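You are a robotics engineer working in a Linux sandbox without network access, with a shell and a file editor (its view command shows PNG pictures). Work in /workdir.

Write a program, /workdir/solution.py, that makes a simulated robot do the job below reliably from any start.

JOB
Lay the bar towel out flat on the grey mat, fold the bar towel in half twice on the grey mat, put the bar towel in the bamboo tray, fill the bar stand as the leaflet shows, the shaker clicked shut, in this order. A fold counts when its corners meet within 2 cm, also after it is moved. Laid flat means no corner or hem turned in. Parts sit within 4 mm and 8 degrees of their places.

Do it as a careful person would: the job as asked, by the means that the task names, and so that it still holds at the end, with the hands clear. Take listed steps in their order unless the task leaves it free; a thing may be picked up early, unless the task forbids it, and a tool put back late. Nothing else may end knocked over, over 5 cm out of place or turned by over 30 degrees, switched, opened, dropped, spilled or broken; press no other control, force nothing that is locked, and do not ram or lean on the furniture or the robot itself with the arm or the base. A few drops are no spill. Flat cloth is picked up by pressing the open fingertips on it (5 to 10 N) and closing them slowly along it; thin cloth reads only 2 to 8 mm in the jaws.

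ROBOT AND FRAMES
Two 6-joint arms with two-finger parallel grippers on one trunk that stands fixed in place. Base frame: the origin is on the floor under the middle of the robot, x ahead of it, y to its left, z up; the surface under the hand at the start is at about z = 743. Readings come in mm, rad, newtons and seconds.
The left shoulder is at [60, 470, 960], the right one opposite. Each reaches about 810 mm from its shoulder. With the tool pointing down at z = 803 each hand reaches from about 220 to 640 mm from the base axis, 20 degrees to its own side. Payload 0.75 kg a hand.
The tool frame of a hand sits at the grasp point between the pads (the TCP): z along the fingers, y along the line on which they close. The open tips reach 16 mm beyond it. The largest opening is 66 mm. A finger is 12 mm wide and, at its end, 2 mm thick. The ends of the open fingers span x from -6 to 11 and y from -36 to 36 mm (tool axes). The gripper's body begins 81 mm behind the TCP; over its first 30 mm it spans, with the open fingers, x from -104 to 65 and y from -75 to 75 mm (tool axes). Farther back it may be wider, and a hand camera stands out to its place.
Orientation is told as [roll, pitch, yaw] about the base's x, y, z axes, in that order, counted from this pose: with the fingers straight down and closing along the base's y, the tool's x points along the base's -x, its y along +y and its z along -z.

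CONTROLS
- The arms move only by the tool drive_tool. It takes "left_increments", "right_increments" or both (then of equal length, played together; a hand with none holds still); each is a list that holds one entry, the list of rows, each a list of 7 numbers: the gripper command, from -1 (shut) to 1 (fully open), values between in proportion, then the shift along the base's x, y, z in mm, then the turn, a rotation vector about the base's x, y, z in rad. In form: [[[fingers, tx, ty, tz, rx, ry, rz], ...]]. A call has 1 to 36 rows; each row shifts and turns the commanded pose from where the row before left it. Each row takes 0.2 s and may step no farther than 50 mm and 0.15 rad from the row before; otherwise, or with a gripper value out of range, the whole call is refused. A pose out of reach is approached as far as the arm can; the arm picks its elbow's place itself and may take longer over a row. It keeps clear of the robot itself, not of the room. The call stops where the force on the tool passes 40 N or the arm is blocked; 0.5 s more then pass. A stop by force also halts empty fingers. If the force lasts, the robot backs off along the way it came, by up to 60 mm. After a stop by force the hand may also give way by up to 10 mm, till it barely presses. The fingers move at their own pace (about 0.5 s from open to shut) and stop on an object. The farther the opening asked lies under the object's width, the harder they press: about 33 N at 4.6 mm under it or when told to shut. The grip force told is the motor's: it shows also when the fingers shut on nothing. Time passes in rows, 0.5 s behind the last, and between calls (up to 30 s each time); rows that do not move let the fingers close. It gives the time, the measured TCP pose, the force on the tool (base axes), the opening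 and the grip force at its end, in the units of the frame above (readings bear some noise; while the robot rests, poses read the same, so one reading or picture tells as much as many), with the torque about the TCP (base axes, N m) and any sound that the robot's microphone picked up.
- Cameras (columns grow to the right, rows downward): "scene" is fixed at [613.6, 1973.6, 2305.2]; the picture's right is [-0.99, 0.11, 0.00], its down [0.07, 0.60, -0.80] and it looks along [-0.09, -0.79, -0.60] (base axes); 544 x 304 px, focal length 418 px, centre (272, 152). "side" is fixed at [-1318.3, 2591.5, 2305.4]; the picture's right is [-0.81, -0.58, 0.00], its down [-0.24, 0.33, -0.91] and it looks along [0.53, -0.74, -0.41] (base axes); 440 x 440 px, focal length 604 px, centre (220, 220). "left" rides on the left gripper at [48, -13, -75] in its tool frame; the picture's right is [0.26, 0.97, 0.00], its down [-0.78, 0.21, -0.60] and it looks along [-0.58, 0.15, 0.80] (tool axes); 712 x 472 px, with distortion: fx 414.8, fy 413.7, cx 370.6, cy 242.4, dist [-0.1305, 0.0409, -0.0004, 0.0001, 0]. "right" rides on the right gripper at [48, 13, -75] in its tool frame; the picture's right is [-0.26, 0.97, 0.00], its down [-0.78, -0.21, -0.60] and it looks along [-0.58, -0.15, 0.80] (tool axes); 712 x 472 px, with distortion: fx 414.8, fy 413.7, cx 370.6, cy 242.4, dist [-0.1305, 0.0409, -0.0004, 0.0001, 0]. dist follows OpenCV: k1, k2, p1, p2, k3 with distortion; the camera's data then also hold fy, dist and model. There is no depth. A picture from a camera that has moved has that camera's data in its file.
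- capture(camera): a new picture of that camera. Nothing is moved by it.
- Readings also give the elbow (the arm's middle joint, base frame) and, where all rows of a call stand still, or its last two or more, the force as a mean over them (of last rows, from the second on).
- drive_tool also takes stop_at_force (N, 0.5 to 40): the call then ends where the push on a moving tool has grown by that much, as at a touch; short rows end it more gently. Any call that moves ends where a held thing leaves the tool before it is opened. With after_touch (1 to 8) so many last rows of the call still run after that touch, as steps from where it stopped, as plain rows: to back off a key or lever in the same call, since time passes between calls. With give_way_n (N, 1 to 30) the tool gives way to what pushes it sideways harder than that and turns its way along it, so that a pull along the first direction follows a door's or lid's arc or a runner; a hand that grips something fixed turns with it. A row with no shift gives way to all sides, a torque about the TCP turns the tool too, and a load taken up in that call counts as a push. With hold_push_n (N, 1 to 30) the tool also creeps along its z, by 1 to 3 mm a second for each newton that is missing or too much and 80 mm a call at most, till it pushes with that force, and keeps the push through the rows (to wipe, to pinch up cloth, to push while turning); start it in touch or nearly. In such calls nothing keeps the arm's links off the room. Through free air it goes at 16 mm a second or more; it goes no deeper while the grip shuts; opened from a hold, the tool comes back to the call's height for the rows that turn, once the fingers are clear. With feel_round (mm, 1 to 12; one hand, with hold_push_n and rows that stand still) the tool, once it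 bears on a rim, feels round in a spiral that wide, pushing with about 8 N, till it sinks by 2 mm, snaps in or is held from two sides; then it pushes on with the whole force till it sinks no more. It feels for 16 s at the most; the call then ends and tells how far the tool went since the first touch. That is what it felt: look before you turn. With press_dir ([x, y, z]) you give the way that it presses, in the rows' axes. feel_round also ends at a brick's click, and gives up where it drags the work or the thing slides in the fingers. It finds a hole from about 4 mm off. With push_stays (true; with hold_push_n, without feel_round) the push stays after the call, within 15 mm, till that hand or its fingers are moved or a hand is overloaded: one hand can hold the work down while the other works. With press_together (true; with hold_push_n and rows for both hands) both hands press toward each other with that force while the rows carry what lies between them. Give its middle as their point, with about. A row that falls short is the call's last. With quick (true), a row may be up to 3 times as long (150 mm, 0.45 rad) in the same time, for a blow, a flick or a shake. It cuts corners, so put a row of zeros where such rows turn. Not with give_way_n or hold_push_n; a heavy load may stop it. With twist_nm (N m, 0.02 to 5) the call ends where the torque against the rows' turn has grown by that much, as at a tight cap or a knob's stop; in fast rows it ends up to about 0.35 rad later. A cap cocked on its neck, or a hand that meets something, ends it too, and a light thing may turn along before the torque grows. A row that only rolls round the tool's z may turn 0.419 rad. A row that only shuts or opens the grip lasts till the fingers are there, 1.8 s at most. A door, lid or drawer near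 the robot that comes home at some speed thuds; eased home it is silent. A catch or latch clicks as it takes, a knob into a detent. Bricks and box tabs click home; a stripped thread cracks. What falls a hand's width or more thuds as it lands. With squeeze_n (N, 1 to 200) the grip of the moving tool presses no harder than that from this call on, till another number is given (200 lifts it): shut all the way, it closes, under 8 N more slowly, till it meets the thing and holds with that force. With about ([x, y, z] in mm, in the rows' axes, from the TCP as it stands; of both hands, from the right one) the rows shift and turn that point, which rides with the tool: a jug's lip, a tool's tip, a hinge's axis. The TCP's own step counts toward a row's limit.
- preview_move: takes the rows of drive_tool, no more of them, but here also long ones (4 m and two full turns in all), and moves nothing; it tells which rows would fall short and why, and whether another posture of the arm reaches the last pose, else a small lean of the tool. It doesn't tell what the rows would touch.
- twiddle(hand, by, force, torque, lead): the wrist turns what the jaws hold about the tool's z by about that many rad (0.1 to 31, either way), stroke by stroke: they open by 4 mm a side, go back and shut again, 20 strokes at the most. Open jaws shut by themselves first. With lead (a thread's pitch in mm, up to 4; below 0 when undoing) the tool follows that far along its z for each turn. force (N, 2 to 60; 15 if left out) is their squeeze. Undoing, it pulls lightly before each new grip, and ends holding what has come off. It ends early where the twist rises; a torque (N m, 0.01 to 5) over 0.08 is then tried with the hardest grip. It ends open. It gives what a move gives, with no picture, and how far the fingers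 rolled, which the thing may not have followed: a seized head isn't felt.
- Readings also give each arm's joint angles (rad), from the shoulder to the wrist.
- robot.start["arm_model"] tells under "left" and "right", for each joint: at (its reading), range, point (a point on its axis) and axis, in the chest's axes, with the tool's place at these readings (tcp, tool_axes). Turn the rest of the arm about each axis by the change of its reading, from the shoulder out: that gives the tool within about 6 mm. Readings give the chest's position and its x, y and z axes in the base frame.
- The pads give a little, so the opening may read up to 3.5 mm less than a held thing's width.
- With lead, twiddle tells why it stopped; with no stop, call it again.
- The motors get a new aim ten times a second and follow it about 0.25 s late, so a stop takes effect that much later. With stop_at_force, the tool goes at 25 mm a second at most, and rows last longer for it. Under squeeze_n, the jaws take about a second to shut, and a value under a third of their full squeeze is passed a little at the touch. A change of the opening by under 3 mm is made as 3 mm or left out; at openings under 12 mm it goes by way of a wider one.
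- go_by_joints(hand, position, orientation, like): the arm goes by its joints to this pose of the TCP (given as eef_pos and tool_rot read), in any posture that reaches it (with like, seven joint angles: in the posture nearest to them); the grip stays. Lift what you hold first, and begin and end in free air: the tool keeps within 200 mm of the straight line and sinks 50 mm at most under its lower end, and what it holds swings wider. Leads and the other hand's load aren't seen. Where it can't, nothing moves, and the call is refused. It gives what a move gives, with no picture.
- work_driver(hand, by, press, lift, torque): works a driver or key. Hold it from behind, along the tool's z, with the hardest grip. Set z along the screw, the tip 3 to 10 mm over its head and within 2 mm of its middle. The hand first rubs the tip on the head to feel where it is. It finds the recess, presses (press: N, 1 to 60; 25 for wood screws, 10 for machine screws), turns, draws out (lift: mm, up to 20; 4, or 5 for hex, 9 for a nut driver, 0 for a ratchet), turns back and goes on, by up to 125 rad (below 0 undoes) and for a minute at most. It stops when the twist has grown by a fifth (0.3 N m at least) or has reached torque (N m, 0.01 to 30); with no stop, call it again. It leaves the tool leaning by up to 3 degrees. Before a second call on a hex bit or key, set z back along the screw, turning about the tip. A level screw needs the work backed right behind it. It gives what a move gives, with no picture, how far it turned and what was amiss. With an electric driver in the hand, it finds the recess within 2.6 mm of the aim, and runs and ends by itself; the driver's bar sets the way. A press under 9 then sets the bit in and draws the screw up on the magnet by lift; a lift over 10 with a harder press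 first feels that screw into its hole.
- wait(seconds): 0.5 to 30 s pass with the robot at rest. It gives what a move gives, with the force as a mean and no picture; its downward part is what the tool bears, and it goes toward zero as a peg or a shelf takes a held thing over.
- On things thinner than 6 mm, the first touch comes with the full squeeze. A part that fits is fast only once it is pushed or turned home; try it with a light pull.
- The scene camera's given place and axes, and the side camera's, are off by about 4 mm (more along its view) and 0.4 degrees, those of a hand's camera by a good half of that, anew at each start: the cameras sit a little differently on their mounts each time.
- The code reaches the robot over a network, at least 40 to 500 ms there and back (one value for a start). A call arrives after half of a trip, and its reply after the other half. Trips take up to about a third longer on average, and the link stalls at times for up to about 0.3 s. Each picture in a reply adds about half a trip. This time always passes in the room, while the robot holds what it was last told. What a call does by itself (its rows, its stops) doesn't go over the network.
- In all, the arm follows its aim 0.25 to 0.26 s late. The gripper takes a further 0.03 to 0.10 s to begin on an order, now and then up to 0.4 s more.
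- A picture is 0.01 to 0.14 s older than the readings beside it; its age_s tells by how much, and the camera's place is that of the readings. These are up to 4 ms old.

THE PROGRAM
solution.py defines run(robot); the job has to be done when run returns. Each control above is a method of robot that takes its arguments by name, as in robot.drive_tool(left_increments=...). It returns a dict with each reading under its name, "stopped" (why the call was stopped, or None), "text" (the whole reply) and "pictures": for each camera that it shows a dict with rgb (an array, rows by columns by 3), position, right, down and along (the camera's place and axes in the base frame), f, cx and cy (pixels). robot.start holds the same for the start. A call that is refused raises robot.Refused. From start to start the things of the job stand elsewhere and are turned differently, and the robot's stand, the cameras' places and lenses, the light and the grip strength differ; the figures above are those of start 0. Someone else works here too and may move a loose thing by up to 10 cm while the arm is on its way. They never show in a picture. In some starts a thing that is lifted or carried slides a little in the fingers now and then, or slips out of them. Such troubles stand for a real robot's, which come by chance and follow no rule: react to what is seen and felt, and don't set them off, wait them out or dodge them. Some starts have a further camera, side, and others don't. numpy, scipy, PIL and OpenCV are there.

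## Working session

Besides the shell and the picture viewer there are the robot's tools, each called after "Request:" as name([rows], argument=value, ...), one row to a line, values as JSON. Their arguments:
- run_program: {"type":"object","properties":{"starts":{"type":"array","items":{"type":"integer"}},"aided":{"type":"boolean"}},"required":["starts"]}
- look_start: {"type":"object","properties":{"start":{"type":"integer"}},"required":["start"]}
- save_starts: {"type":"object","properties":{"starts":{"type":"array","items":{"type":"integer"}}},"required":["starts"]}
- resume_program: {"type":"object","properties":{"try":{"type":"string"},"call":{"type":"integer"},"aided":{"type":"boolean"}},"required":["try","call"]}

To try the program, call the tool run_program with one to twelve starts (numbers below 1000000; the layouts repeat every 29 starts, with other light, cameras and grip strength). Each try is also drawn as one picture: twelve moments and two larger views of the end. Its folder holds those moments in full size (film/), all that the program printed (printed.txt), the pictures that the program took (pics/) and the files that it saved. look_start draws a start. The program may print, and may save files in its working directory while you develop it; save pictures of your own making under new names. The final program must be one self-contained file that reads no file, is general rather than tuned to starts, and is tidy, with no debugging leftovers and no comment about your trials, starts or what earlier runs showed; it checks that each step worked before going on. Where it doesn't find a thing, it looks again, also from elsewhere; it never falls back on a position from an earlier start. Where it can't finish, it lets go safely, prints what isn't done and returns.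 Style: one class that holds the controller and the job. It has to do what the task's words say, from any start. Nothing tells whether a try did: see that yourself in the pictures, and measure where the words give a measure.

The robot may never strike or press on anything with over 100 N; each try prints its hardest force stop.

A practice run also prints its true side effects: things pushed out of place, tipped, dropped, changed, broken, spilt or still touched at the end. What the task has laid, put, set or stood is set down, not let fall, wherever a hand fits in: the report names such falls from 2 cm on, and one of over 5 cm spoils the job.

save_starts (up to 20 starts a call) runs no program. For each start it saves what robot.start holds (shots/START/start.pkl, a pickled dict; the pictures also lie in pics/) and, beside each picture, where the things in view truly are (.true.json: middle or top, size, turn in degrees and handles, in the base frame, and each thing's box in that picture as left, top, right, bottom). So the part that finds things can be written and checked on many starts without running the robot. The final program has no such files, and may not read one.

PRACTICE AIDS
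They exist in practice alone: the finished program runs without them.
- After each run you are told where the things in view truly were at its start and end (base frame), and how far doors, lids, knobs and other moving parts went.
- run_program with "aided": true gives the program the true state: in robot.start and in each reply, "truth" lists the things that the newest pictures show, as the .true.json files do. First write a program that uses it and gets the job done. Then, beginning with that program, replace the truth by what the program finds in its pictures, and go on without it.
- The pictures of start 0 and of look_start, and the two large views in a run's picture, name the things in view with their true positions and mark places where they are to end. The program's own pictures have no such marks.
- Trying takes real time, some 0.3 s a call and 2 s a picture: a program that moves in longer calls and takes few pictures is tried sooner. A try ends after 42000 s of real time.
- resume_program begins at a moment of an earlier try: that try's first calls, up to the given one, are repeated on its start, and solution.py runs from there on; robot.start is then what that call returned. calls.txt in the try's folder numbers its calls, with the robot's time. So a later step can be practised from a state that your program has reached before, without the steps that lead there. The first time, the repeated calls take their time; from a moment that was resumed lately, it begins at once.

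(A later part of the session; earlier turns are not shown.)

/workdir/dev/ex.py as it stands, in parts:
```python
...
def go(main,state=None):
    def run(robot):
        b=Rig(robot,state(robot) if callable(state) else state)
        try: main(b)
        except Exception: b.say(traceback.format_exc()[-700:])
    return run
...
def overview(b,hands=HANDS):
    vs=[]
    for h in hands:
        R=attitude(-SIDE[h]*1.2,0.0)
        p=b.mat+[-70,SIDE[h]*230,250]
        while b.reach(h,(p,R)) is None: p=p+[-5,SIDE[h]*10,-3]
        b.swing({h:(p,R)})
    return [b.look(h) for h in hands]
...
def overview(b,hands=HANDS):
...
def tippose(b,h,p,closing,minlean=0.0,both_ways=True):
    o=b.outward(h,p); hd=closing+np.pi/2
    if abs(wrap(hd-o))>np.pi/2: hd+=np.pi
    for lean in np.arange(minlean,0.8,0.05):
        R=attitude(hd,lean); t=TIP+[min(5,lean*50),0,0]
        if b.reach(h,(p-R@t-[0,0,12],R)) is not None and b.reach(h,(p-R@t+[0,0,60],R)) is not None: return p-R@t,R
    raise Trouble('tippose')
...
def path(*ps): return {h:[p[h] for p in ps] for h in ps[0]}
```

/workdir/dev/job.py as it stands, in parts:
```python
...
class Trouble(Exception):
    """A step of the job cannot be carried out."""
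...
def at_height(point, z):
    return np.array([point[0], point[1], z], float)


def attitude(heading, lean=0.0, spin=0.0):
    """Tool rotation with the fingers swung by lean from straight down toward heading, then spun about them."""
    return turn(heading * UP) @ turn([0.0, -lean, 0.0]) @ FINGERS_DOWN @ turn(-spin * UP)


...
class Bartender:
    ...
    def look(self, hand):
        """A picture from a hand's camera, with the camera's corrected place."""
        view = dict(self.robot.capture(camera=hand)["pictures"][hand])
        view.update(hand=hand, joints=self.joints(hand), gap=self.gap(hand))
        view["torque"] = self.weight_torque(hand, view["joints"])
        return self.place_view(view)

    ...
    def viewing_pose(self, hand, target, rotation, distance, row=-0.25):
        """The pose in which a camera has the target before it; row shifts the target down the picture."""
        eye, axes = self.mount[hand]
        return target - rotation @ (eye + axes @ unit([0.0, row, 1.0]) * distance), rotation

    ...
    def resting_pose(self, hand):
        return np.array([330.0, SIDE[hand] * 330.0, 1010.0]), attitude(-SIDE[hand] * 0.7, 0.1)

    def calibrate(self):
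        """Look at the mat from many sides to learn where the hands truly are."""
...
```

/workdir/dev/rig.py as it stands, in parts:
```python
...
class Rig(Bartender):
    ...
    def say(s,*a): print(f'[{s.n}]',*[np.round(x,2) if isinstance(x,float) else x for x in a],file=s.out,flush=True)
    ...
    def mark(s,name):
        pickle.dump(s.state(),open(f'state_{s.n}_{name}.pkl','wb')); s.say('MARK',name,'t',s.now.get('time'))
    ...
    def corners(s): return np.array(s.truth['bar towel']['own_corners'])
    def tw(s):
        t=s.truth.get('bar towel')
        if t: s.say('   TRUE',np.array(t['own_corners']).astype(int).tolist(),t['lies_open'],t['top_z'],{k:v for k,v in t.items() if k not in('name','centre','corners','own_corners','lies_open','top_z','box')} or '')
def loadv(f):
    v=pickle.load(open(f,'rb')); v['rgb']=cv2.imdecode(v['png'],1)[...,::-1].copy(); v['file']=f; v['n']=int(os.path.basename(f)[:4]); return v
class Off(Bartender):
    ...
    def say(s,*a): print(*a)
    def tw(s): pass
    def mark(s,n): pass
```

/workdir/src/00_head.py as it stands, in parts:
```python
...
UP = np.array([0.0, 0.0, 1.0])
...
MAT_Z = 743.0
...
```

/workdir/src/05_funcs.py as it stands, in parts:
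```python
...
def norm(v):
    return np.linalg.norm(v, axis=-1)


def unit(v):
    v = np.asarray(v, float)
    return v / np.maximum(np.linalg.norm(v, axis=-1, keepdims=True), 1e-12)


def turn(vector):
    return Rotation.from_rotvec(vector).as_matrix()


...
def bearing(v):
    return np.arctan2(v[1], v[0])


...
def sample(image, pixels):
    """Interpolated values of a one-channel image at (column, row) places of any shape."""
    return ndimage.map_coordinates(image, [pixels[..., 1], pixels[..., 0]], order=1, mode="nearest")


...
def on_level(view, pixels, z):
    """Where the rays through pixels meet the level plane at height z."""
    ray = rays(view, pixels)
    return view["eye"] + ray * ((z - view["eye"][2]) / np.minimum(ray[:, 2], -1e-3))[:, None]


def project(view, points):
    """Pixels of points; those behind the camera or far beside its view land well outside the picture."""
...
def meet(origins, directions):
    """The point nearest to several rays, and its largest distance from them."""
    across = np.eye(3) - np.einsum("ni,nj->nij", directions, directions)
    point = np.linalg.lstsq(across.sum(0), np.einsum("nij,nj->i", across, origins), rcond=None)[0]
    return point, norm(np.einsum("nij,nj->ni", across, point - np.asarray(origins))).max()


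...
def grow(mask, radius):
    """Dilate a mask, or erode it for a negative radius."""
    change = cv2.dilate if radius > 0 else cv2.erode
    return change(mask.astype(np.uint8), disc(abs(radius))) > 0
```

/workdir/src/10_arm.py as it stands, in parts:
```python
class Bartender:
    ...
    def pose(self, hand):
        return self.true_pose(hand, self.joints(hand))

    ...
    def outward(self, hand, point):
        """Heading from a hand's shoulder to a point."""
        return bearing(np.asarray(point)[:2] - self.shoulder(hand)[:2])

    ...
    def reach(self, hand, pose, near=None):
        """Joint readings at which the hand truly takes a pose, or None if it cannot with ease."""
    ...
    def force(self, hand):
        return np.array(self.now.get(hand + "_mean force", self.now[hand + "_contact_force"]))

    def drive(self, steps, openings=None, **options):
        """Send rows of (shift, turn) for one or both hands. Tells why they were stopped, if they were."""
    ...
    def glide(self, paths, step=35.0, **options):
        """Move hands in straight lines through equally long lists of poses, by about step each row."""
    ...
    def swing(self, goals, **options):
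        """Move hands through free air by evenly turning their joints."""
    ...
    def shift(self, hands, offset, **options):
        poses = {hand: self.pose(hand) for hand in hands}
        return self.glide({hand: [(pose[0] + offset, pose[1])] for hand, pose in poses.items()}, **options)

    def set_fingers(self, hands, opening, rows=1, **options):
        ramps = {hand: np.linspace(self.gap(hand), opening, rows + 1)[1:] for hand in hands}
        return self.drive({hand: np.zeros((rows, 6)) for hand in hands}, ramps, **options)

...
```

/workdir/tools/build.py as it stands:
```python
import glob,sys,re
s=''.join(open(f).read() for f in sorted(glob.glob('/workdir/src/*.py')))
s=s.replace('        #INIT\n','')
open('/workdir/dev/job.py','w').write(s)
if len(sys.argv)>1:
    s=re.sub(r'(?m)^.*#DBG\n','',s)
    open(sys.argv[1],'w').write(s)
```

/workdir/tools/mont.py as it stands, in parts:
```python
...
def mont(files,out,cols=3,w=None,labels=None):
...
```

View /workdir/view/a.jpg

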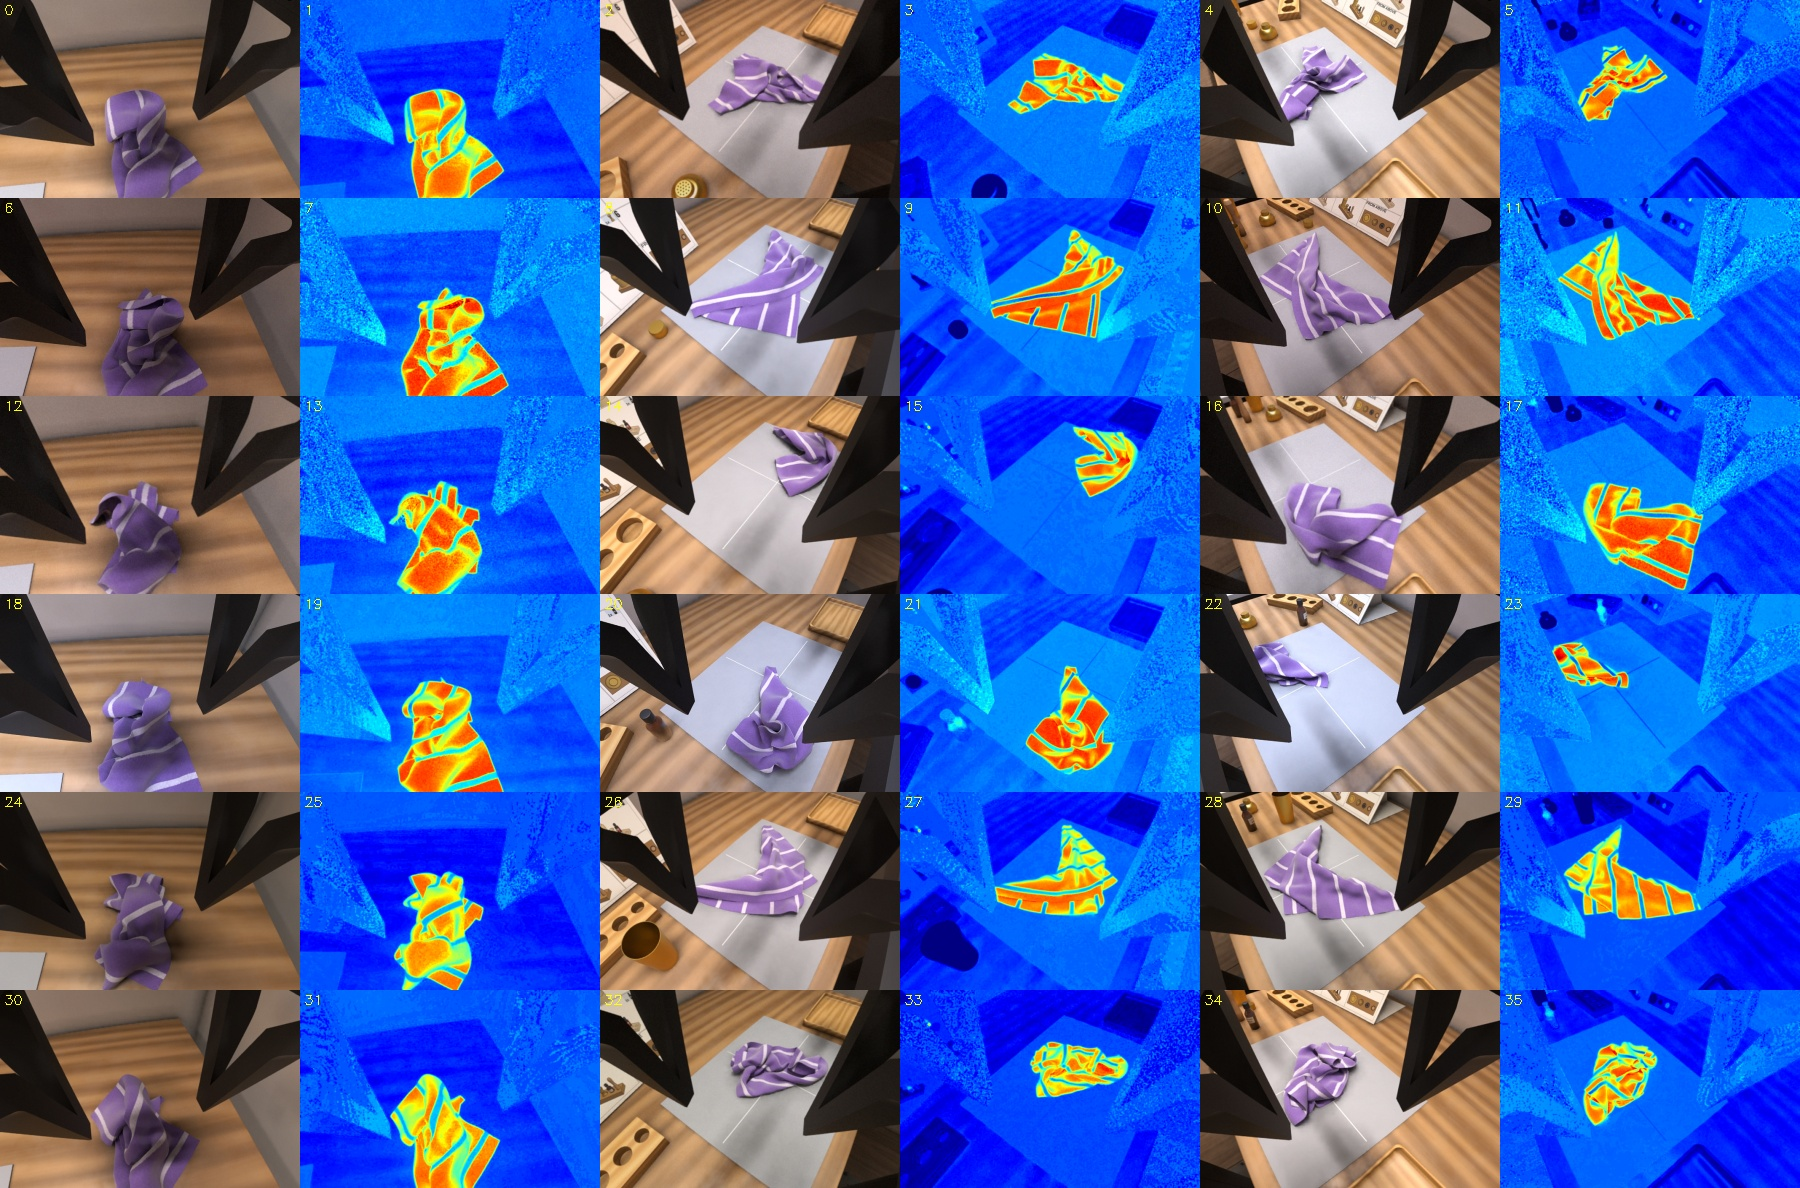

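```bash
cd /workdir && cat >> src/05_funcs.py <<'E'


def magenta(rgb):
    """How far a colour lies from green: high for the towel, near zero for greys, low for wood, lowest for gold."""
    image = np.log(cv2.GaussianBlur(rgb.astype(np.float32), (0, 0), 0.8) + 15)
    return image[..., 0] + image[..., 2] - 2 * image[..., 1]


def chart(view, image, z):
    """A picture redrawn on the level plane at height z, indexed by x and y in mm from CHART_ORIGIN."""
    x, y = np.mgrid[:CHART_SIZE[0] // 4, :CHART_SIZE[1] // 4] * 4 + 1.5
    pixels = project(view, np.dstack([x, y, np.full(x.shape, z)]) + CHART_ORIGIN).astype(np.float32)
    return cv2.remap(image.astype(np.float32), cv2.resize(pixels, CHART_SIZE[::-1]), None, cv2.INTER_LINEAR)


def on_chart(image, points):
    return sample(image.astype(np.float32, copy=False), (np.asarray(points) - CHART_ORIGIN)[..., 1::-1])


def chart_points(cells, z):
    return np.c_[cells, np.full(len(cells), z)] + CHART_ORIGIN


def largest_patch(mask):
    labels, count = ndimage.label(mask)
    return labels == 1 + np.bincount(labels.ravel())[1:].argmax() if count else mask


def fit_line(points):
    """Middle and direction (from the first point toward the last) of a line through points, and their scatter."""
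    middle = points.mean(0)
    _, spread, axes = np.linalg.svd(points - middle, full_matrices=False)
    return middle, axes[0] * np.sign(axes[0] @ (points[-1] - points[0]) + 1e-9), spread[1] / np.sqrt(len(points))


def outline(mask, z):
    """Points 1 mm apart, anticlockwise around a patch of the chart."""
    contour = max(cv2.findContours(mask.astype(np.uint8), cv2.RETR_EXTERNAL, cv2.CHAIN_APPROX_NONE)[0], key=len)
    cells = ndimage.gaussian_filter1d(contour[:, 0, ::-1].astype(float), 1.5, axis=0, mode="wrap")
    length = np.r_[0, np.cumsum(norm(np.diff(cells, axis=0)))]
    return chart_points(np.column_stack([np.interp(np.arange(length[-1]), length, column) for column in cells.T]), z)
E
cat >> src/00_head.py <<'E'
CLOTH_Z = MAT_Z + 1
CHART_ORIGIN = np.array([160.0, -720.0, 0.0])
CHART_SIZE = (720, 1400)
E
cat > src/30_cloth_vision.py <<'E'

    # ------------------------------------------------------------------ seeing the towel

    def see_towel(self, view):
        """Add to a view what it shows of the towel on the table: its patch of the chart and its outline's corners."""
        clear = ~self.finger_shadow[view["hand"]]
        view["seen"] = chart(view, clear, CLOTH_Z) > 0.99
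        view["purple"] = grow(grow((chart(view, magenta(view["rgb"]), CLOTH_Z) > 0.33) & view["seen"], -1), 1)
        view["towel"] = ndimage.binary_fill_holes(largest_patch(grow(grow(view["purple"], 9), -9)))
        view["corners"] = []
        if view["towel"].sum() < 1500:
            view["middle"] = None
            return view
        view["middle"] = chart_points(np.argwhere(view["towel"]), CLOTH_Z).mean(0)
        points = view["outline"] = outline(view["towel"], CLOTH_Z)
        free = view["free"] = on_chart(grow(view["seen"], -4), points) > 0.5
        ahead, behind = np.roll(points, -22, 0) - points, np.roll(points, 22, 0) - points
        angles = (bearing(behind.T) - bearing(ahead.T)) % (2 * np.pi)
        sharpest = (angles < 2.3) & (angles == ndimage.minimum_filter1d(angles, 31, mode="wrap"))
        for i in np.flatnonzero(sharpest & ndimage.minimum_filter1d(free, 41, mode="wrap")):
            sides = [fit_line(points[(i + way * np.arange(5, 35)) % len(points)]) for way in (1, -1)]
            middles, directions, scatter = map(np.array, zip(*sides))
            point = meet(middles, directions)[0]
            view["corners"].append({
                "point": point if norm(point - points[i]) < 6 else points[i], "angle": angles[i], "sides": directions,
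                "inward": turn(angles[i] / 2 * UP) @ unit(ahead[i]), "scatter": scatter.max()})
        return view
E
python3 tools/build.py; cat > tools/tw.py <<'E'
# tw.py RUNGLOB from to [cols width]
import sys; sys.path[:0]=['/workdir/dev','/workdir/tools']
from rig import *; from mont import mont
def px(p): return tuple(np.round((np.asarray(p)-CHART_ORIGIN)[1::-1]).astype(int).tolist())
def draw(b,v,half=(200,260)):
    im=chart(v,v['rgb'],CLOTH_Z).astype(np.uint8)[...,::-1].copy()
    if v['middle'] is None: return None
    for p in v['outline'][::4]: cv2.circle(im,px(p),0,(0,255,0),1)
    for c in v['corners']: cv2.line(im,px(c['point']),px(c['point']-20*c['inward']),(0,0,255) if c.get('real',1)>0.5 else (255,128,0),2)
    if 'bar towel' in v.get('truth',{}):
        off=b.mat-v['truth']['grey mat']['top']
        for p in v['truth']['bar towel']['own_corners']:
            p=np.array(p)+off; q=on_level(v,project(v,p),CLOTH_Z)[0]; cv2.circle(im,px(q),4,(0,255,255) if p[2]<750 else (255,255,0),1)
    c=px(v['middle']); im=cv2.copyMakeBorder(im,300,300,300,300,0)
    return im[c[1]+300-half[0]:c[1]+300+half[0],c[0]+300-half[1]:c[0]+300+half[1]][::-1,::-1]
def views(g,a,z):
    for d in sorted(glob.glob('/workdir/runs/'+g)):
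        if not glob.glob(d+'/state_*'): continue
        b=Off(d)
        for f in sorted(glob.glob(d+'/v/*.pkl')):
            if a<=int(os.path.basename(f)[:4])<=z:
                v=loadv(f)
                if v['gap']>60: yield b,v
if __name__=='__main__':
    ims=[];L=[]
    for b,v in views(sys.argv[1],int(sys.argv[2]),int(sys.argv[3])):
        if v['axes'][2,2]>-0.5: continue
        t=time.time(); b.see_towel(v); t=time.time()-t; im=draw(b,v)
        if im is not None: ims.append(im); L.append(v['file'].split('start')[1][:-4])
    print(len(ims),t)
    mont(ims,'/workdir/view/a.jpg',int(sys.argv[4]) if len(sys.argv)>4 else 5,int(sys.argv[5]) if len(sys.argv)>5 else 360,L)
E
python3 tools/tw.py '008_start*' 55 92 6 300
```

```text
24 0.08815264701843262
```

View /workdir/view/a.jpg

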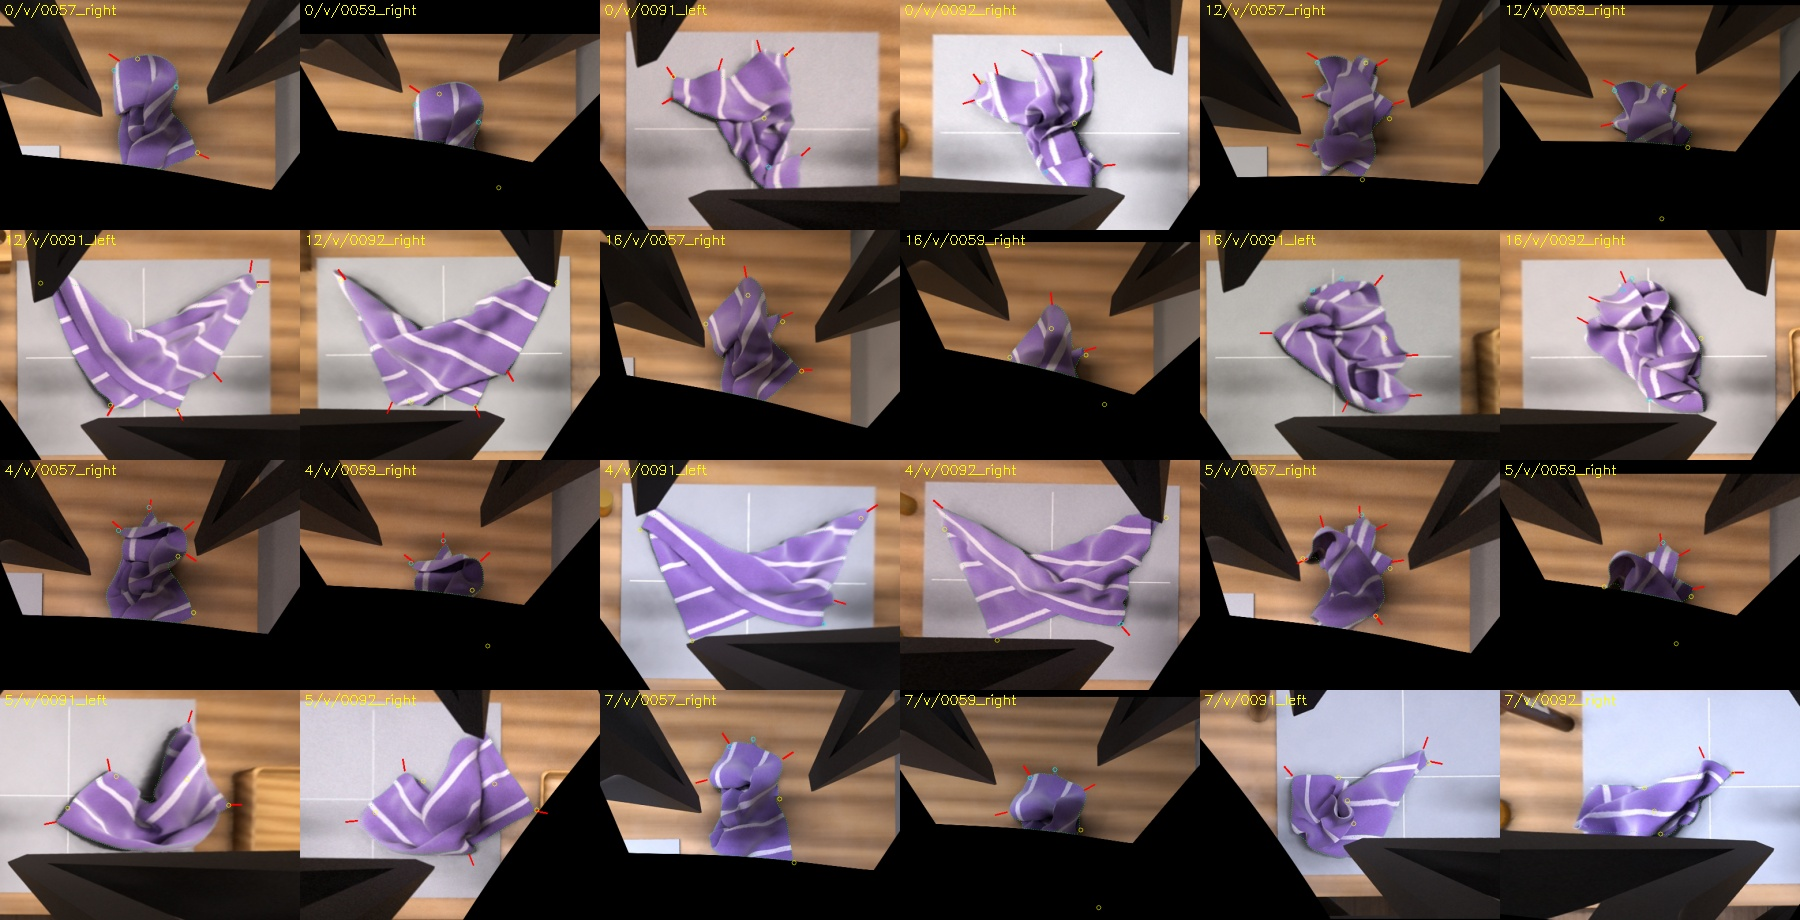

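```bash
cd /workdir && cat >> dev/ex.py <<'E'
def view_table(b,h,target,heading,dist=450):
    for lean in np.arange(0,0.9,0.1):
        p=b.viewing_pose(h,at_height(target,744),attitude(heading,lean),dist,-0.15)
        if b.reach(h,p) is not None: break
    b.opening[h]=66; b.swing({h:p}); return b.see_towel(b.look(h))
def pinch(b,goals,w=36,push=6,speed=6):
    for h in goals: b.opening[h]=w
    b.swing({h:(p+[0,0,70],R) for h,(p,R) in goals.items()})
    b.glide({h:[(p+[0,0,12],R)] for h,(p,R) in goals.items()},step=30)
    b.glide({h:[(p+[0,0,3],R)] for h,(p,R) in goals.items()},step=25)
    ramp=np.r_[[w]*4,np.arange(w-speed,2,-speed),0,0]
    b.drive({h:np.zeros((len(ramp),6)) for h in goals},{h:ramp for h in goals},hold_push_n=push,press_dir=[0,0,-1])
    return {h:(b.gap(h),(b.pose(h)[0]-goals[h][0])[2].round(1),b.force(h)[2]) for h in goals}
def high(b,h,p):
    p=np.array(p,float)
    for lean in np.arange(0.2,1.3,0.1):
        R=attitude(b.outward(h,p),lean)
        if b.reach(h,(p+[0,0,15],R)) is not None: return p,R
    raise Trouble('high')
def trail(b,h):
    s=SIDE[h]; x=b.mat[0]-50
    y0=-s*90; y1=-290 if h=='right' else b.mat[1]+180; z1=max(840,1130-abs(y1-y0)*0.8)
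    b.swing({OTHER[h]:b.resting_pose(OTHER[h])})
    p=b.pose(h)[0]
    b.glide({h:[high(b,h,[min(p[0],520),p[1],1100])]},step=45)
    b.swing({h:high(b,h,[x,y0,1190])})
    b.glide({h:[high(b,h,[x,y0,1150]),high(b,h,[x,(y0+y1)/2,(1130+z1)/2]),high(b,h,[x,y1,z1])]},step=30)
E
cat > solution.py <<'E'
import sys; sys.path.insert(0,'/workdir/dev')
from ex import *
VAR=[(66,25,6,6),(66,42,6,6),(50,32,6,6),(36,27,6,6),(50,20,6,6),(66,32,9,6),(50,32,9,12),(66,32,6,11)]
def main(b):
    b.calibrate(); rng=np.random.default_rng(b.start_no)
    b.swing({h:b.resting_pose(h) for h in HANDS}); b.mark('cal')
    b.off=b.mat-np.array(b.truth['grey mat']['top'])
    def trial(h,c,var,z=744):
        w,d,push,speed=var
        g={h:tippose(b,h,at_height(c['point']+d*c['inward'],z),bearing(c['inward'])+np.pi/2)}
        cs=b.corners()+b.off; e=norm((cs-c['point'])[:,:2]); 
        r=pinch(b,g,w,push,speed); b.look(h); b.shift([h],[0,0,50],step=20)
        b.say('TRIAL',var,'ang',c['angle'],'err',e.min(),'z',cs[e.argmin(),2],'lean',np.arccos(-g[h][1][2,2]),*r[h],'after',b.gap(h),'OK' if b.gap(h)>0.3 else 'FAIL')
        return b.gap(h)>0.3
    for k in range(3):
        v=view_table(b,'right',[600,-380],0.1); v=view_table(b,'right',v['middle']-[30,0,0],0.1,330)
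        c=max(v['corners'],key=lambda c:-c['point'][0]-abs(c['angle']-1.57)*100-c['scatter']*30)
        if trial('right',c,(66,32,7,8),741): break
    h='right'
    for cyc in range(3):
        trail(b,h); o=OTHER[h]; b.say('holder gap',b.gap(h)); good=0
        for k in range(5):
            v=view_table(b,o,b.mat+[-50,0,0],-SIDE[o]*1.4,420); b.tw()
            c=max(v['corners'],key=lambda c:norm(c['point']-b.tip(h))); b.say('len',norm(c['point']-b.tip(h)))
            ok=trial(o,c,VAR[rng.integers(len(VAR))])
            if ok and k>=1: break
            if ok: b.shift([o],[0,0,-42],step=20); b.set_fingers([o],50); b.shift([o],[0,0,60])
        if cyc<2:
            p,R=b.pose(h); q=b.pose(o)[0]
            b.glide({h:[(p*0.8+0.2*q,R)],o:[high(b,o,q*0.8+0.2*p+[0,0,150])]})
            b.set_fingers([h],66); h=o
    def both(x,half,z,hd,lean): return {h:(np.array([x,b.mat[1]-30+SIDE[h]*half,z]),attitude(-SIDE[h]*hd,lean)) for h in HANDS}
    x=b.mat[0]
    b.glide(path(both(x-130,180,1040,1.5,0.2))); b.look('left'); b.tw(); b.mark('W'); b.say(b.gap('left'),b.gap('right'),b.force('left'),b.force('right'))
    b.glide(path(both(x-110,180,975,1.5,0.2),both(x+60,180,800,1.5,0.25),both(x+100,180,770,1.5,0.3)),step=25); b.say(b.gap('left'),b.gap('right'))
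    b.set_fingers(HANDS,50); b.shift(HANDS,[0,0,80])
    overview(b); b.tw(); b.mark('laid')
run=go(main)
E
```

```text
(no output)
```

Request:
run_program(starts=[0,2,4,7,9,15], aided=true)

```text
start 0: the program ran to its end; ended at 191 s after 95 calls; force stops 0; side effects: bar towel is still touched; picture: runs/011_start0/film.png
truly, at the start (base frame, mm): bar towel middle [674.0, -397.0, 763.0], its own corners [[721.0, -451.0, 752.0], [776.0, -385.0, 743.0], [745.0, -347.0, 758.0], [612.0, -490.0, 741.0]], 19% lying open; grey mat top [456.0, -30.0, 743.0], turned -90.0 degrees; towel tray top [392.0, -413.0, 746.0], turned -86.0 degrees; bamboo bar stand middle [597.0, 416.0, 755.0], turned 65.0 degrees; gold shaker tin middle [389.0, 514.0, 790.0], turned -4.0 degrees; gold jigger middle [357.0, 265.0, 777.0], turned -46.0 degrees; small bitters bottle middle [382.0, 429.0, 785.0], turned 95.0 degrees; wooden muddler middle [327.0, 443.0, 802.0], turned -121.0 degrees; gold strainer dome middle [447.0, 260.0, 764.0], turned -162.0 degrees; gold shaker cap middle [418.0, 361.0, 751.0], turned 12.0 degrees
truly, at the end (base frame, mm): bar towel middle [415.0, 31.0, 804.0], its own corners [[426.0, 148.0, 744.0], [390.0, 160.0, 944.0], [414.0, 27.0, 750.0], [363.0, -124.0, 747.0]], 25% lying open; grey mat top [456.0, -30.0, 743.0], turned -90.0 degrees; towel tray top [392.0, -413.0, 746.0], turned -86.0 degrees; bamboo bar stand middle [597.0, 416.0, 755.0], turned 65.0 degrees; gold shaker tin middle [389.0, 514.0, 790.0], turned -4.0 degrees; gold jigger middle [357.0, 265.0, 777.0], turned -46.0 degrees; small bitters bottle middle [382.0, 429.0, 785.0], turned 95.0 degrees; wooden muddler middle [327.0, 443.0, 802.0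], turned -121.0 degrees; gold strainer dome middle [447.0, 260.0, 764.0], turned -162.0 degrees; gold shaker cap middle [418.0, 361.0, 751.0], turned 12.0 degrees; bamboo tray middle [392.0, -413.0, 751.0], turned -86.0 degrees; leaflet middle [828.0, 170.0, 873.0], turned -88.0 degrees

start 2: the program ran to its end; ended at 108 s after 70 calls; force stops 0; side effects: bar towel is still touched; picture: runs/011_start2/film.png
truly, at the start (base frame, mm): bar towel middle [650.0, -303.0, 761.0], its own corners [[672.0, -366.0, 741.0], [760.0, -320.0, 753.0], [725.0, -247.0, 741.0], [558.0, -358.0, 741.0]], 18% lying open; grey mat top [456.0, 20.0, 743.0], turned -90.0 degrees; towel tray top [409.0, -406.0, 746.0], turned -90.0 degrees; bamboo bar stand middle [585.0, 359.0, 755.0], turned -103.0 degrees; gold shaker tin middle [473.0, 456.0, 790.0], turned 80.0 degrees; gold jigger middle [283.0, 460.0, 777.0], turned -109.0 degrees; small bitters bottle middle [424.0, 367.0, 785.0], turned -136.0 degrees; wooden muddler middle [399.0, 477.0, 802.0], turned -111.0 degrees; gold strainer dome middle [332.0, 303.0, 764.0], turned 111.0 degrees; gold shaker cap middle [343.0, 389.0, 751.0], turned 114.0 degrees; bamboo tray middle [409.0, -406.0, 751.0], turned -90.0 degrees
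truly, at the end (base frame, mm): bar towel middle [434.0, -204.0, 777.0], its own corners [[434.0, -161.0, 744.0], [507.0, -74.0, 748.0], [387.0, -115.0, 757.0], [447.0, -285.0, 776.0]], 27% lying open; grey mat top [456.0, 20.0, 743.0], turned -90.0 degrees; towel tray top [409.0, -406.0, 746.0], turned -90.0 degrees; bamboo bar stand middle [585.0, 359.0, 755.0], turned -103.0 degrees; gold shaker tin middle [473.0, 456.0, 790.0], turned 80.0 degrees; gold jigger middle [283.0, 460.0, 777.0], turned -109.0 degrees; small bitters bottle middle [424.0, 367.0, 785.0], turned -136.0 degrees; wooden muddler middle [399.0, 477.0, 802.0], turned -111.0 degrees; gold strainer dome middle [332.0, 303.0, 764.0], turned 111.0 degrees; gold shaker cap middle [343.0, 389.0, 751.0], turned 114.0 degrees; bamboo tray middle [409.0, -406.0, 751.0], turned -90.0 degrees

start 4: the program ran to its end; ended at 233 s after 145 calls; force stops 0; side effects: none; picture: runs/011_start4/film.png
truly, at the start (base frame, mm): bar towel middle [574.0, -377.0, 762.0], its own corners [[602.0, -438.0, 741.0], [679.0, -386.0, 752.0], [619.0, -339.0, 783.0], [503.0, -465.0, 741.0]], 20% lying open; grey mat top [406.0, 20.0, 743.0], turned -90.0 degrees; towel tray top [351.0, -410.0, 746.0], turned -87.0 degrees; bamboo bar stand middle [532.0, 439.0, 755.0], turned -79.0 degrees; gold shaker tin middle [321.0, 516.0, 790.0], turned 97.0 degrees; gold jigger middle [304.0, 293.0, 777.0], turned -1.0 degrees; small bitters bottle middle [261.0, 349.0, 785.0], turned -117.0 degrees; wooden muddler middle [323.0, 364.0, 802.0], turned -93.0 degrees; gold strainer dome middle [423.0, 384.0, 764.0], turned 87.0 degrees; gold shaker cap middle [534.0, 273.0, 751.0], turned 31.0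 degrees; bamboo tray middle [351.0, -410.0, 751.0], turned -87.0 degrees
truly, at the end (base frame, mm): bar towel middle [462.0, 7.0, 751.0], its own corners [[366.0, 87.0, 766.0], [535.0, 204.0, 762.0], [319.0, -73.0, 744.0], [532.0, -207.0, 756.0]], 50% lying open; grey mat top [406.0, 20.0, 743.0], turned -90.0 degrees; towel tray top [351.0, -410.0, 746.0], turned -87.0 degrees; bamboo bar stand middle [532.0, 439.0, 755.0], turned -79.0 degrees; gold shaker tin middle [321.0, 516.0, 790.0], turned 97.0 degrees; gold jigger middle [304.0, 293.0, 777.0], turned -1.0 degrees; small bitters bottle middle [261.0, 349.0, 785.0], turned -117.0 degrees; wooden muddler middle [323.0, 364.0, 802.0], turned -93.0 degrees; gold strainer dome middle [423.0, 384.0, 764.0], turned 87.0 degrees; gold shaker cap middle [534.0, 273.0, 751.0], turned 31.0 degrees; bamboo tray middle [351.0, -410.0, 751.0], turned -87.0 degrees
solution.py:13: RuntimeWarning: invalid value encountered in arccos
  b.say('TRIAL',var,'ang',c['angle'],'err',e.min(),'z',cs[e.argmin(),2],'lean',np.arccos(-g[h][1][2,2]),*r[h],'after',b.gap(h),'OK' if b.gap(h)>0.3 else 'FAIL')

start 7: the program ran to its end; ended at 135 s after 95 calls; force stops 0; side effects: bar towel is still touched; picture: runs/011_start7/film.png
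truly, at the start (base frame, mm): bar towel middle [628.0, -363.0, 759.0], its own corners [[649.0, -423.0, 741.0], [735.0, -376.0, 762.0], [731.0, -336.0, 753.0], [536.0, -448.0, 741.0]], 22% lying open; grey mat top [406.0, -30.0, 743.0], turned -90.0 degrees; towel tray top [331.0, -431.0, 746.0], turned -87.0 degrees; bamboo bar stand middle [560.0, 375.0, 755.0], turned -62.0 degrees; gold shaker tin middle [309.0, 459.0, 790.0], turned 8.0 degrees; gold jigger middle [305.0, 235.0, 777.0], turned 109.0 degrees; small bitters bottle middle [520.0, 221.0, 785.0], turned 57.0 degrees; wooden muddler middle [285.0, 357.0, 802.0], turned -82.0 degrees; gold strainer dome middle [362.0, 344.0, 764.0], turned -34.0 degrees; gold shaker cap middle [275.0, 307.0, 751.0], turned -90.0 degrees; bamboo tray middle [331.0, -431.0, 751.0], turned -87.0 degrees
truly, at the end (base frame, mm): bar towel middle [373.0, 58.0, 812.0], its own corners [[357.0, 190.0, 772.0], [335.0, 169.0, 966.0], [323.0, 5.0, 746.0], [400.0, -139.0, 744.0]], 27% lying open; grey mat top [406.0, -30.0, 743.0], turned -90.0 degrees; towel tray top [331.0, -431.0, 746.0], turned -87.0 degrees; bamboo bar stand middle [560.0, 375.0, 755.0], turned -62.0 degrees; gold shaker tin middle [309.0, 459.0, 790.0], turned 8.0 degrees; gold jigger middle [305.0, 235.0, 777.0], turned 109.0 degrees; small bitters bottle middle [520.0, 221.0, 785.0], turned 57.0 degrees; wooden muddler middle [285.0, 357.0, 802.0], turned -82.0 degrees; gold strainer dome middle [362.0, 344.0, 764.0], turned -34.0 degrees; gold shaker cap middle [275.0, 307.0, 751.0], turned -90.0 degrees; bamboo tray middle [331.0, -431.0, 751.0], turned -87.0 degrees; leaflet middle [772.0, 304.0, 873.0], turned -93.0 degrees

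start 9: the program ran to its end; ended at 120 s after 78 calls; force stops 0; side effects: bar towel is still touched; picture: runs/011_start9/film.png
truly, at the start (base frame, mm): bar towel middle [655.0, -443.0, 762.0], its own corners [[687.0, -516.0, 741.0], [755.0, -463.0, 749.0], [722.0, -380.0, 741.0], [576.0, -517.0, 741.0]], 20% lying open; grey mat top [456.0, -30.0, 743.0], turned -90.0 degrees; towel tray top [390.0, -433.0, 746.0], turned -93.0 degrees; bamboo bar stand middle [623.0, 327.0, 755.0], turned -71.0 degrees; gold shaker tin middle [477.0, 483.0, 790.0], turned 171.0 degrees; gold jigger middle [407.0, 300.0, 777.0], turned -139.0 degrees; small bitters bottle middle [298.0, 330.0, 785.0], turned -141.0 degrees; wooden muddler middle [306.0, 410.0, 802.0], turned -61.0 degrees; gold strainer dome middle [427.0, 388.0, 764.0], turned 90.0 degrees; gold shaker cap middle [484.0, 257.0, 751.0], turned 93.0 degrees; bamboo tray middle [390.0, -433.0, 751.0], turned -93.0 degrees
truly, at the end (base frame, mm): bar towel middle [427.0, -108.0, 769.0], its own corners [[423.0, -14.0, 744.0], [495.0, 81.0, 746.0], [399.0, -111.0, 744.0], [391.0, -296.0, 840.0]], 35% lying open; grey mat top [456.0, -30.0, 743.0], turned -90.0 degrees; towel tray top [390.0, -433.0, 746.0], turned -93.0 degrees; bamboo bar stand middle [623.0, 327.0, 755.0], turned -71.0 degrees; gold shaker tin middle [477.0, 483.0, 790.0], turned 171.0 degrees; gold jigger middle [407.0, 300.0, 777.0], turned -139.0 degrees; small bitters bottle middle [298.0, 330.0, 785.0], turned -141.0 degrees; wooden muddler middle [306.0, 410.0, 802.0], turned -61.0 degrees; gold strainer dome middle [427.0, 388.0, 764.0], turned 90.0 degrees; bamboo tray middle [390.0, -433.0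, 751.0], turned -93.0 degrees

start 15: the program ran to its end; ended at 86 s after 70 calls; force stops 0; side effects: bar towel is still touched; picture: runs/011_start15/film.png
truly, at the start (base frame, mm): bar towel middle [577.0, -488.0, 761.0], its own corners [[611.0, -560.0, 741.0], [681.0, -503.0, 741.0], [658.0, -450.0, 742.0], [511.0, -578.0, 741.0]], 20% lying open; grey mat top [406.0, -80.0, 743.0], turned -90.0 degrees; towel tray top [356.0, -472.0, 746.0], turned -91.0 degrees; bamboo bar stand middle [551.0, 321.0, 755.0], turned -87.0 degrees; gold shaker tin middle [409.0, 382.0, 790.0], turned -158.0 degrees; gold jigger middle [336.0, 318.0, 777.0], turned 172.0 degrees; small bitters bottle middle [276.0, 428.0, 785.0], turned -103.0 degrees; wooden muddler middle [407.0, 236.0, 802.0], turned -87.0 degrees; gold strainer dome middle [340.0, 218.0, 764.0], turned 91.0 degrees; bamboo tray middle [356.0, -472.0, 751.0], turned -91.0 degrees
truly, at the end (base frame, mm): bar towel middle [384.0, -222.0, 797.0], its own corners [[403.0, -214.0, 744.0], [437.0, -116.0, 779.0], [337.0, -178.0, 744.0], [413.0, -301.0, 762.0]], 17% lying open; grey mat top [406.0, -80.0, 743.0], turned -90.0 degrees; bamboo bar stand middle [551.0, 321.0, 755.0], turned -87.0 degrees; gold shaker tin middle [409.0, 382.0, 790.0], turned -158.0 degrees; gold jigger middle [336.0, 318.0, 777.0], turned 172.0 degrees; small bitters bottle middle [276.0, 428.0, 785.0], turned -103.0 degrees; wooden muddler middle [407.0, 236.0, 802.0], turned -87.0 degrees; gold strainer dome middle [340.0, 218.0, 764.0], turned 91.0 degrees; bamboo tray middle [356.0, -472.0, 751.0], turned -91.0 degrees
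```

```bash
cd /workdir; for s in 0 2 4 7 9 15; do echo == $s; grep -E "TRIAL|holder|len|Error|Trouble" runs/011_start$s/out.txt | cut -c1-150;  grep -i -E "stop|short|left the|block" runs/011_start$s/moves.txt | cut -c1-200; done; python3 tools/tw.py '011_start*' 59 200 7 280
```

```text
== 0
[64] TRIAL (66, 32, 7, 8) ang 1.73 err 3.61 z 741.0 lean 0.0 2.4 0.2 7.76 after 2.4 OK
[68] holder gap 2.4
[70] len 375.06
[76] TRIAL (50, 32, 9, 12) ang 1.69 err 1.66 z 750.0 lean 0.1 3.6 1.1 10.63 after 2.8 OK
[81] len 380.7
[87] TRIAL (66, 32, 9, 6) ang 1.44 err 3.02 z 744.0 lean 0.1 4.0 0.2 10.65 after 3.2 OK
[93] holder gap 2.4
[95] len 452.09
    ok=trial(o,c,VAR[rng.integers(len(VAR))])
    raise Trouble('tippose')
job.Trouble: tippose
== 2
[64] TRIAL (66, 32, 7, 8) ang 1.7 err 96.1 z 741.0 lean 0.0 41.8 -1.8 8.27 after 7.7 OK
[68] holder gap 3.7
[70] len 242.56
    ok=trial(o,c,VAR[rng.integers(len(VAR))])
    raise Trouble('tippose')
job.Trouble: tippose
62 drive_tool {'hold_push_n': 7, 'press_dir': [0, 0, -1]} t 91.4 real 12 ('r', 13, [566.1, -288.4, 756.1], [-3.4, -1.4, 5.6], 41.8) stopped in row 7 (right hand): the held thing left the tool; the com
== 4
[64] TRIAL (66, 32, 7, 8) ang 1.75 err 9.57 z 741.0 lean 0.0 2.8 -0.4 8.44 after 2.8 OK
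[68] holder gap 2.5
[70] len 396.84
[76] TRIAL (66, 32, 9, 6) ang 1.8 err 1.8 z 746.0 lean 0.0 5.9 1.1 10.08 after 2.2 OK
[81] len 397.13
[87] TRIAL (66, 32, 6, 11) ang 1.53 err 2.52 z 746.0 lean 0.0 2.8 0.9 8.75 after 2.5 OK
[93] holder gap 2.5
[95] len 370.83
[101] TRIAL (66, 32, 6, 11) ang 1.84 err 5.96 z 744.0 lean 0.0 3.1 1.1 7.94 after 2.8 OK
[106] len 369.0
[112] TRIAL (50, 20, 6, 6) ang 1.59 err 6.39 z 753.0 lean nan 0.6 -0.8 8.47 after 0.6 OK
[118] holder gap 0.3
[120] len 418.68
[126] TRIAL (66, 32, 6, 11) ang 1.62 err 2.95 z 744.0 lean nan 4.0 1.2 8.59 after 3.1 OK
[131] len 396.95
[137] TRIAL (66, 32, 6, 11) ang 2.18 err 26.46 z 778.0 lean nan 3.4 1.3 7.88 after 3.4 OK
74 drive_tool {'hold_push_n': 9, 'press_dir': [0, 0, -1]} t 103.0 real 18 ('l', 16, [371.7, 76.2, 759.5], [0.0, -0.8, 5.8], 5.9) stopped in row 14 (left hand): the held thing left the tool; the comman
== 7
[64] TRIAL (66, 32, 7, 8) ang 1.55 err 1.7 z 741.0 lean 0.0 2.9 0.0 8.82 after 2.6 OK
[68] holder gap 2.6
[70] len 387.31
[76] TRIAL (66, 32, 6, 11) ang 1.82 err 0.71 z 747.0 lean 0.0 2.9 -0.4 8.2 after 2.6 OK
[81] len 363.68
[87] TRIAL (66, 32, 9, 6) ang 1.9 err 8.02 z 770.0 lean 0.0 1.9 -0.5 10.27 after 1.9 OK
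[93] holder gap 1.9
[95] len 520.65
    ok=trial(o,c,VAR[rng.integers(len(VAR))])
    raise Trouble('tippose')
job.Trouble: tippose
== 9
[64] TRIAL (66, 32, 7, 8) ang 1.67 err 2.21 z 741.0 lean 0.0 2.9 1.2 9.07 after 2.9 OK
[68] holder gap 2.9
[70] len 381.35
[76] TRIAL (36, 27, 6, 6) ang 1.8 err 2.68 z 746.0 lean 0.1 17.6 0.7 2.11 after 0.0 FAIL
[78] len 379.68
    ok=trial(o,c,VAR[rng.integers(len(VAR))])
    raise Trouble('tippose')
job.Trouble: tippose
74 drive_tool {'hold_push_n': 6, 'press_dir': [0, 0, -1]} t 115.2 real 11 ('l', 11, [474.2, 55.4, 760.6], [-2.6, 2.0, 1.4], 17.6) stopped in row 7 (left hand): the held thing left the tool; the comman
== 15
[64] TRIAL (66, 32, 7, 8) ang 1.58 err 138.69 z 741.0 lean 0.0 3.6 2.6 8.31 after 3.6 OK
[68] holder gap 3.4
[70] len 214.38
    ok=trial(o,c,VAR[rng.integers(len(VAR))])
    raise Trouble('tippose')
job.Trouble: tippose
18 0.07302451133728027
```

View /workdir/view/a.jpg

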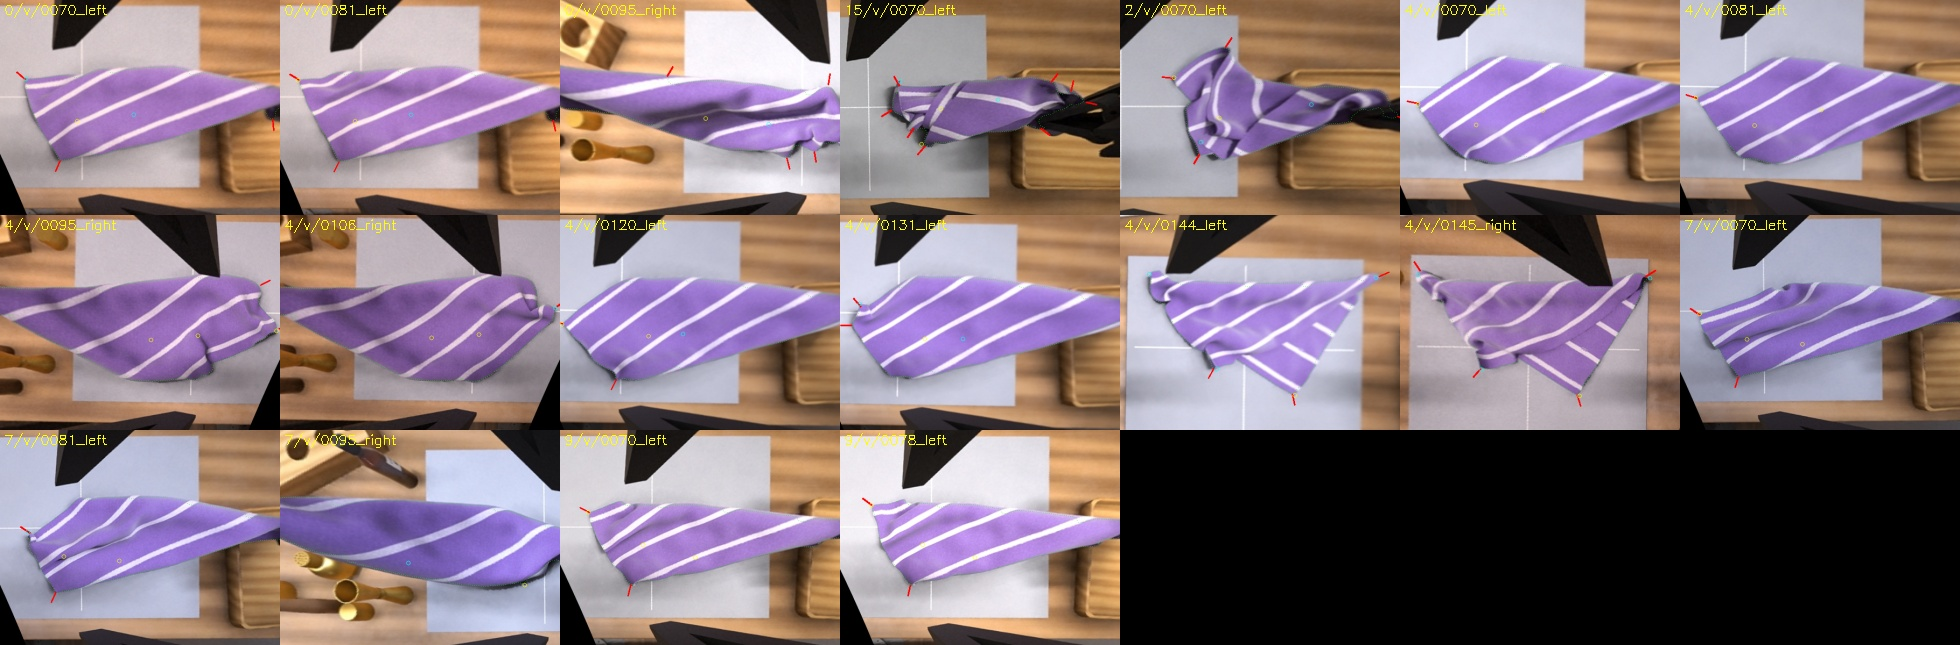

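```bash
cd /workdir
python3 tools/tw.py '011_start*' 55 58 6 320
```

```text
12 0.09645700454711914
```

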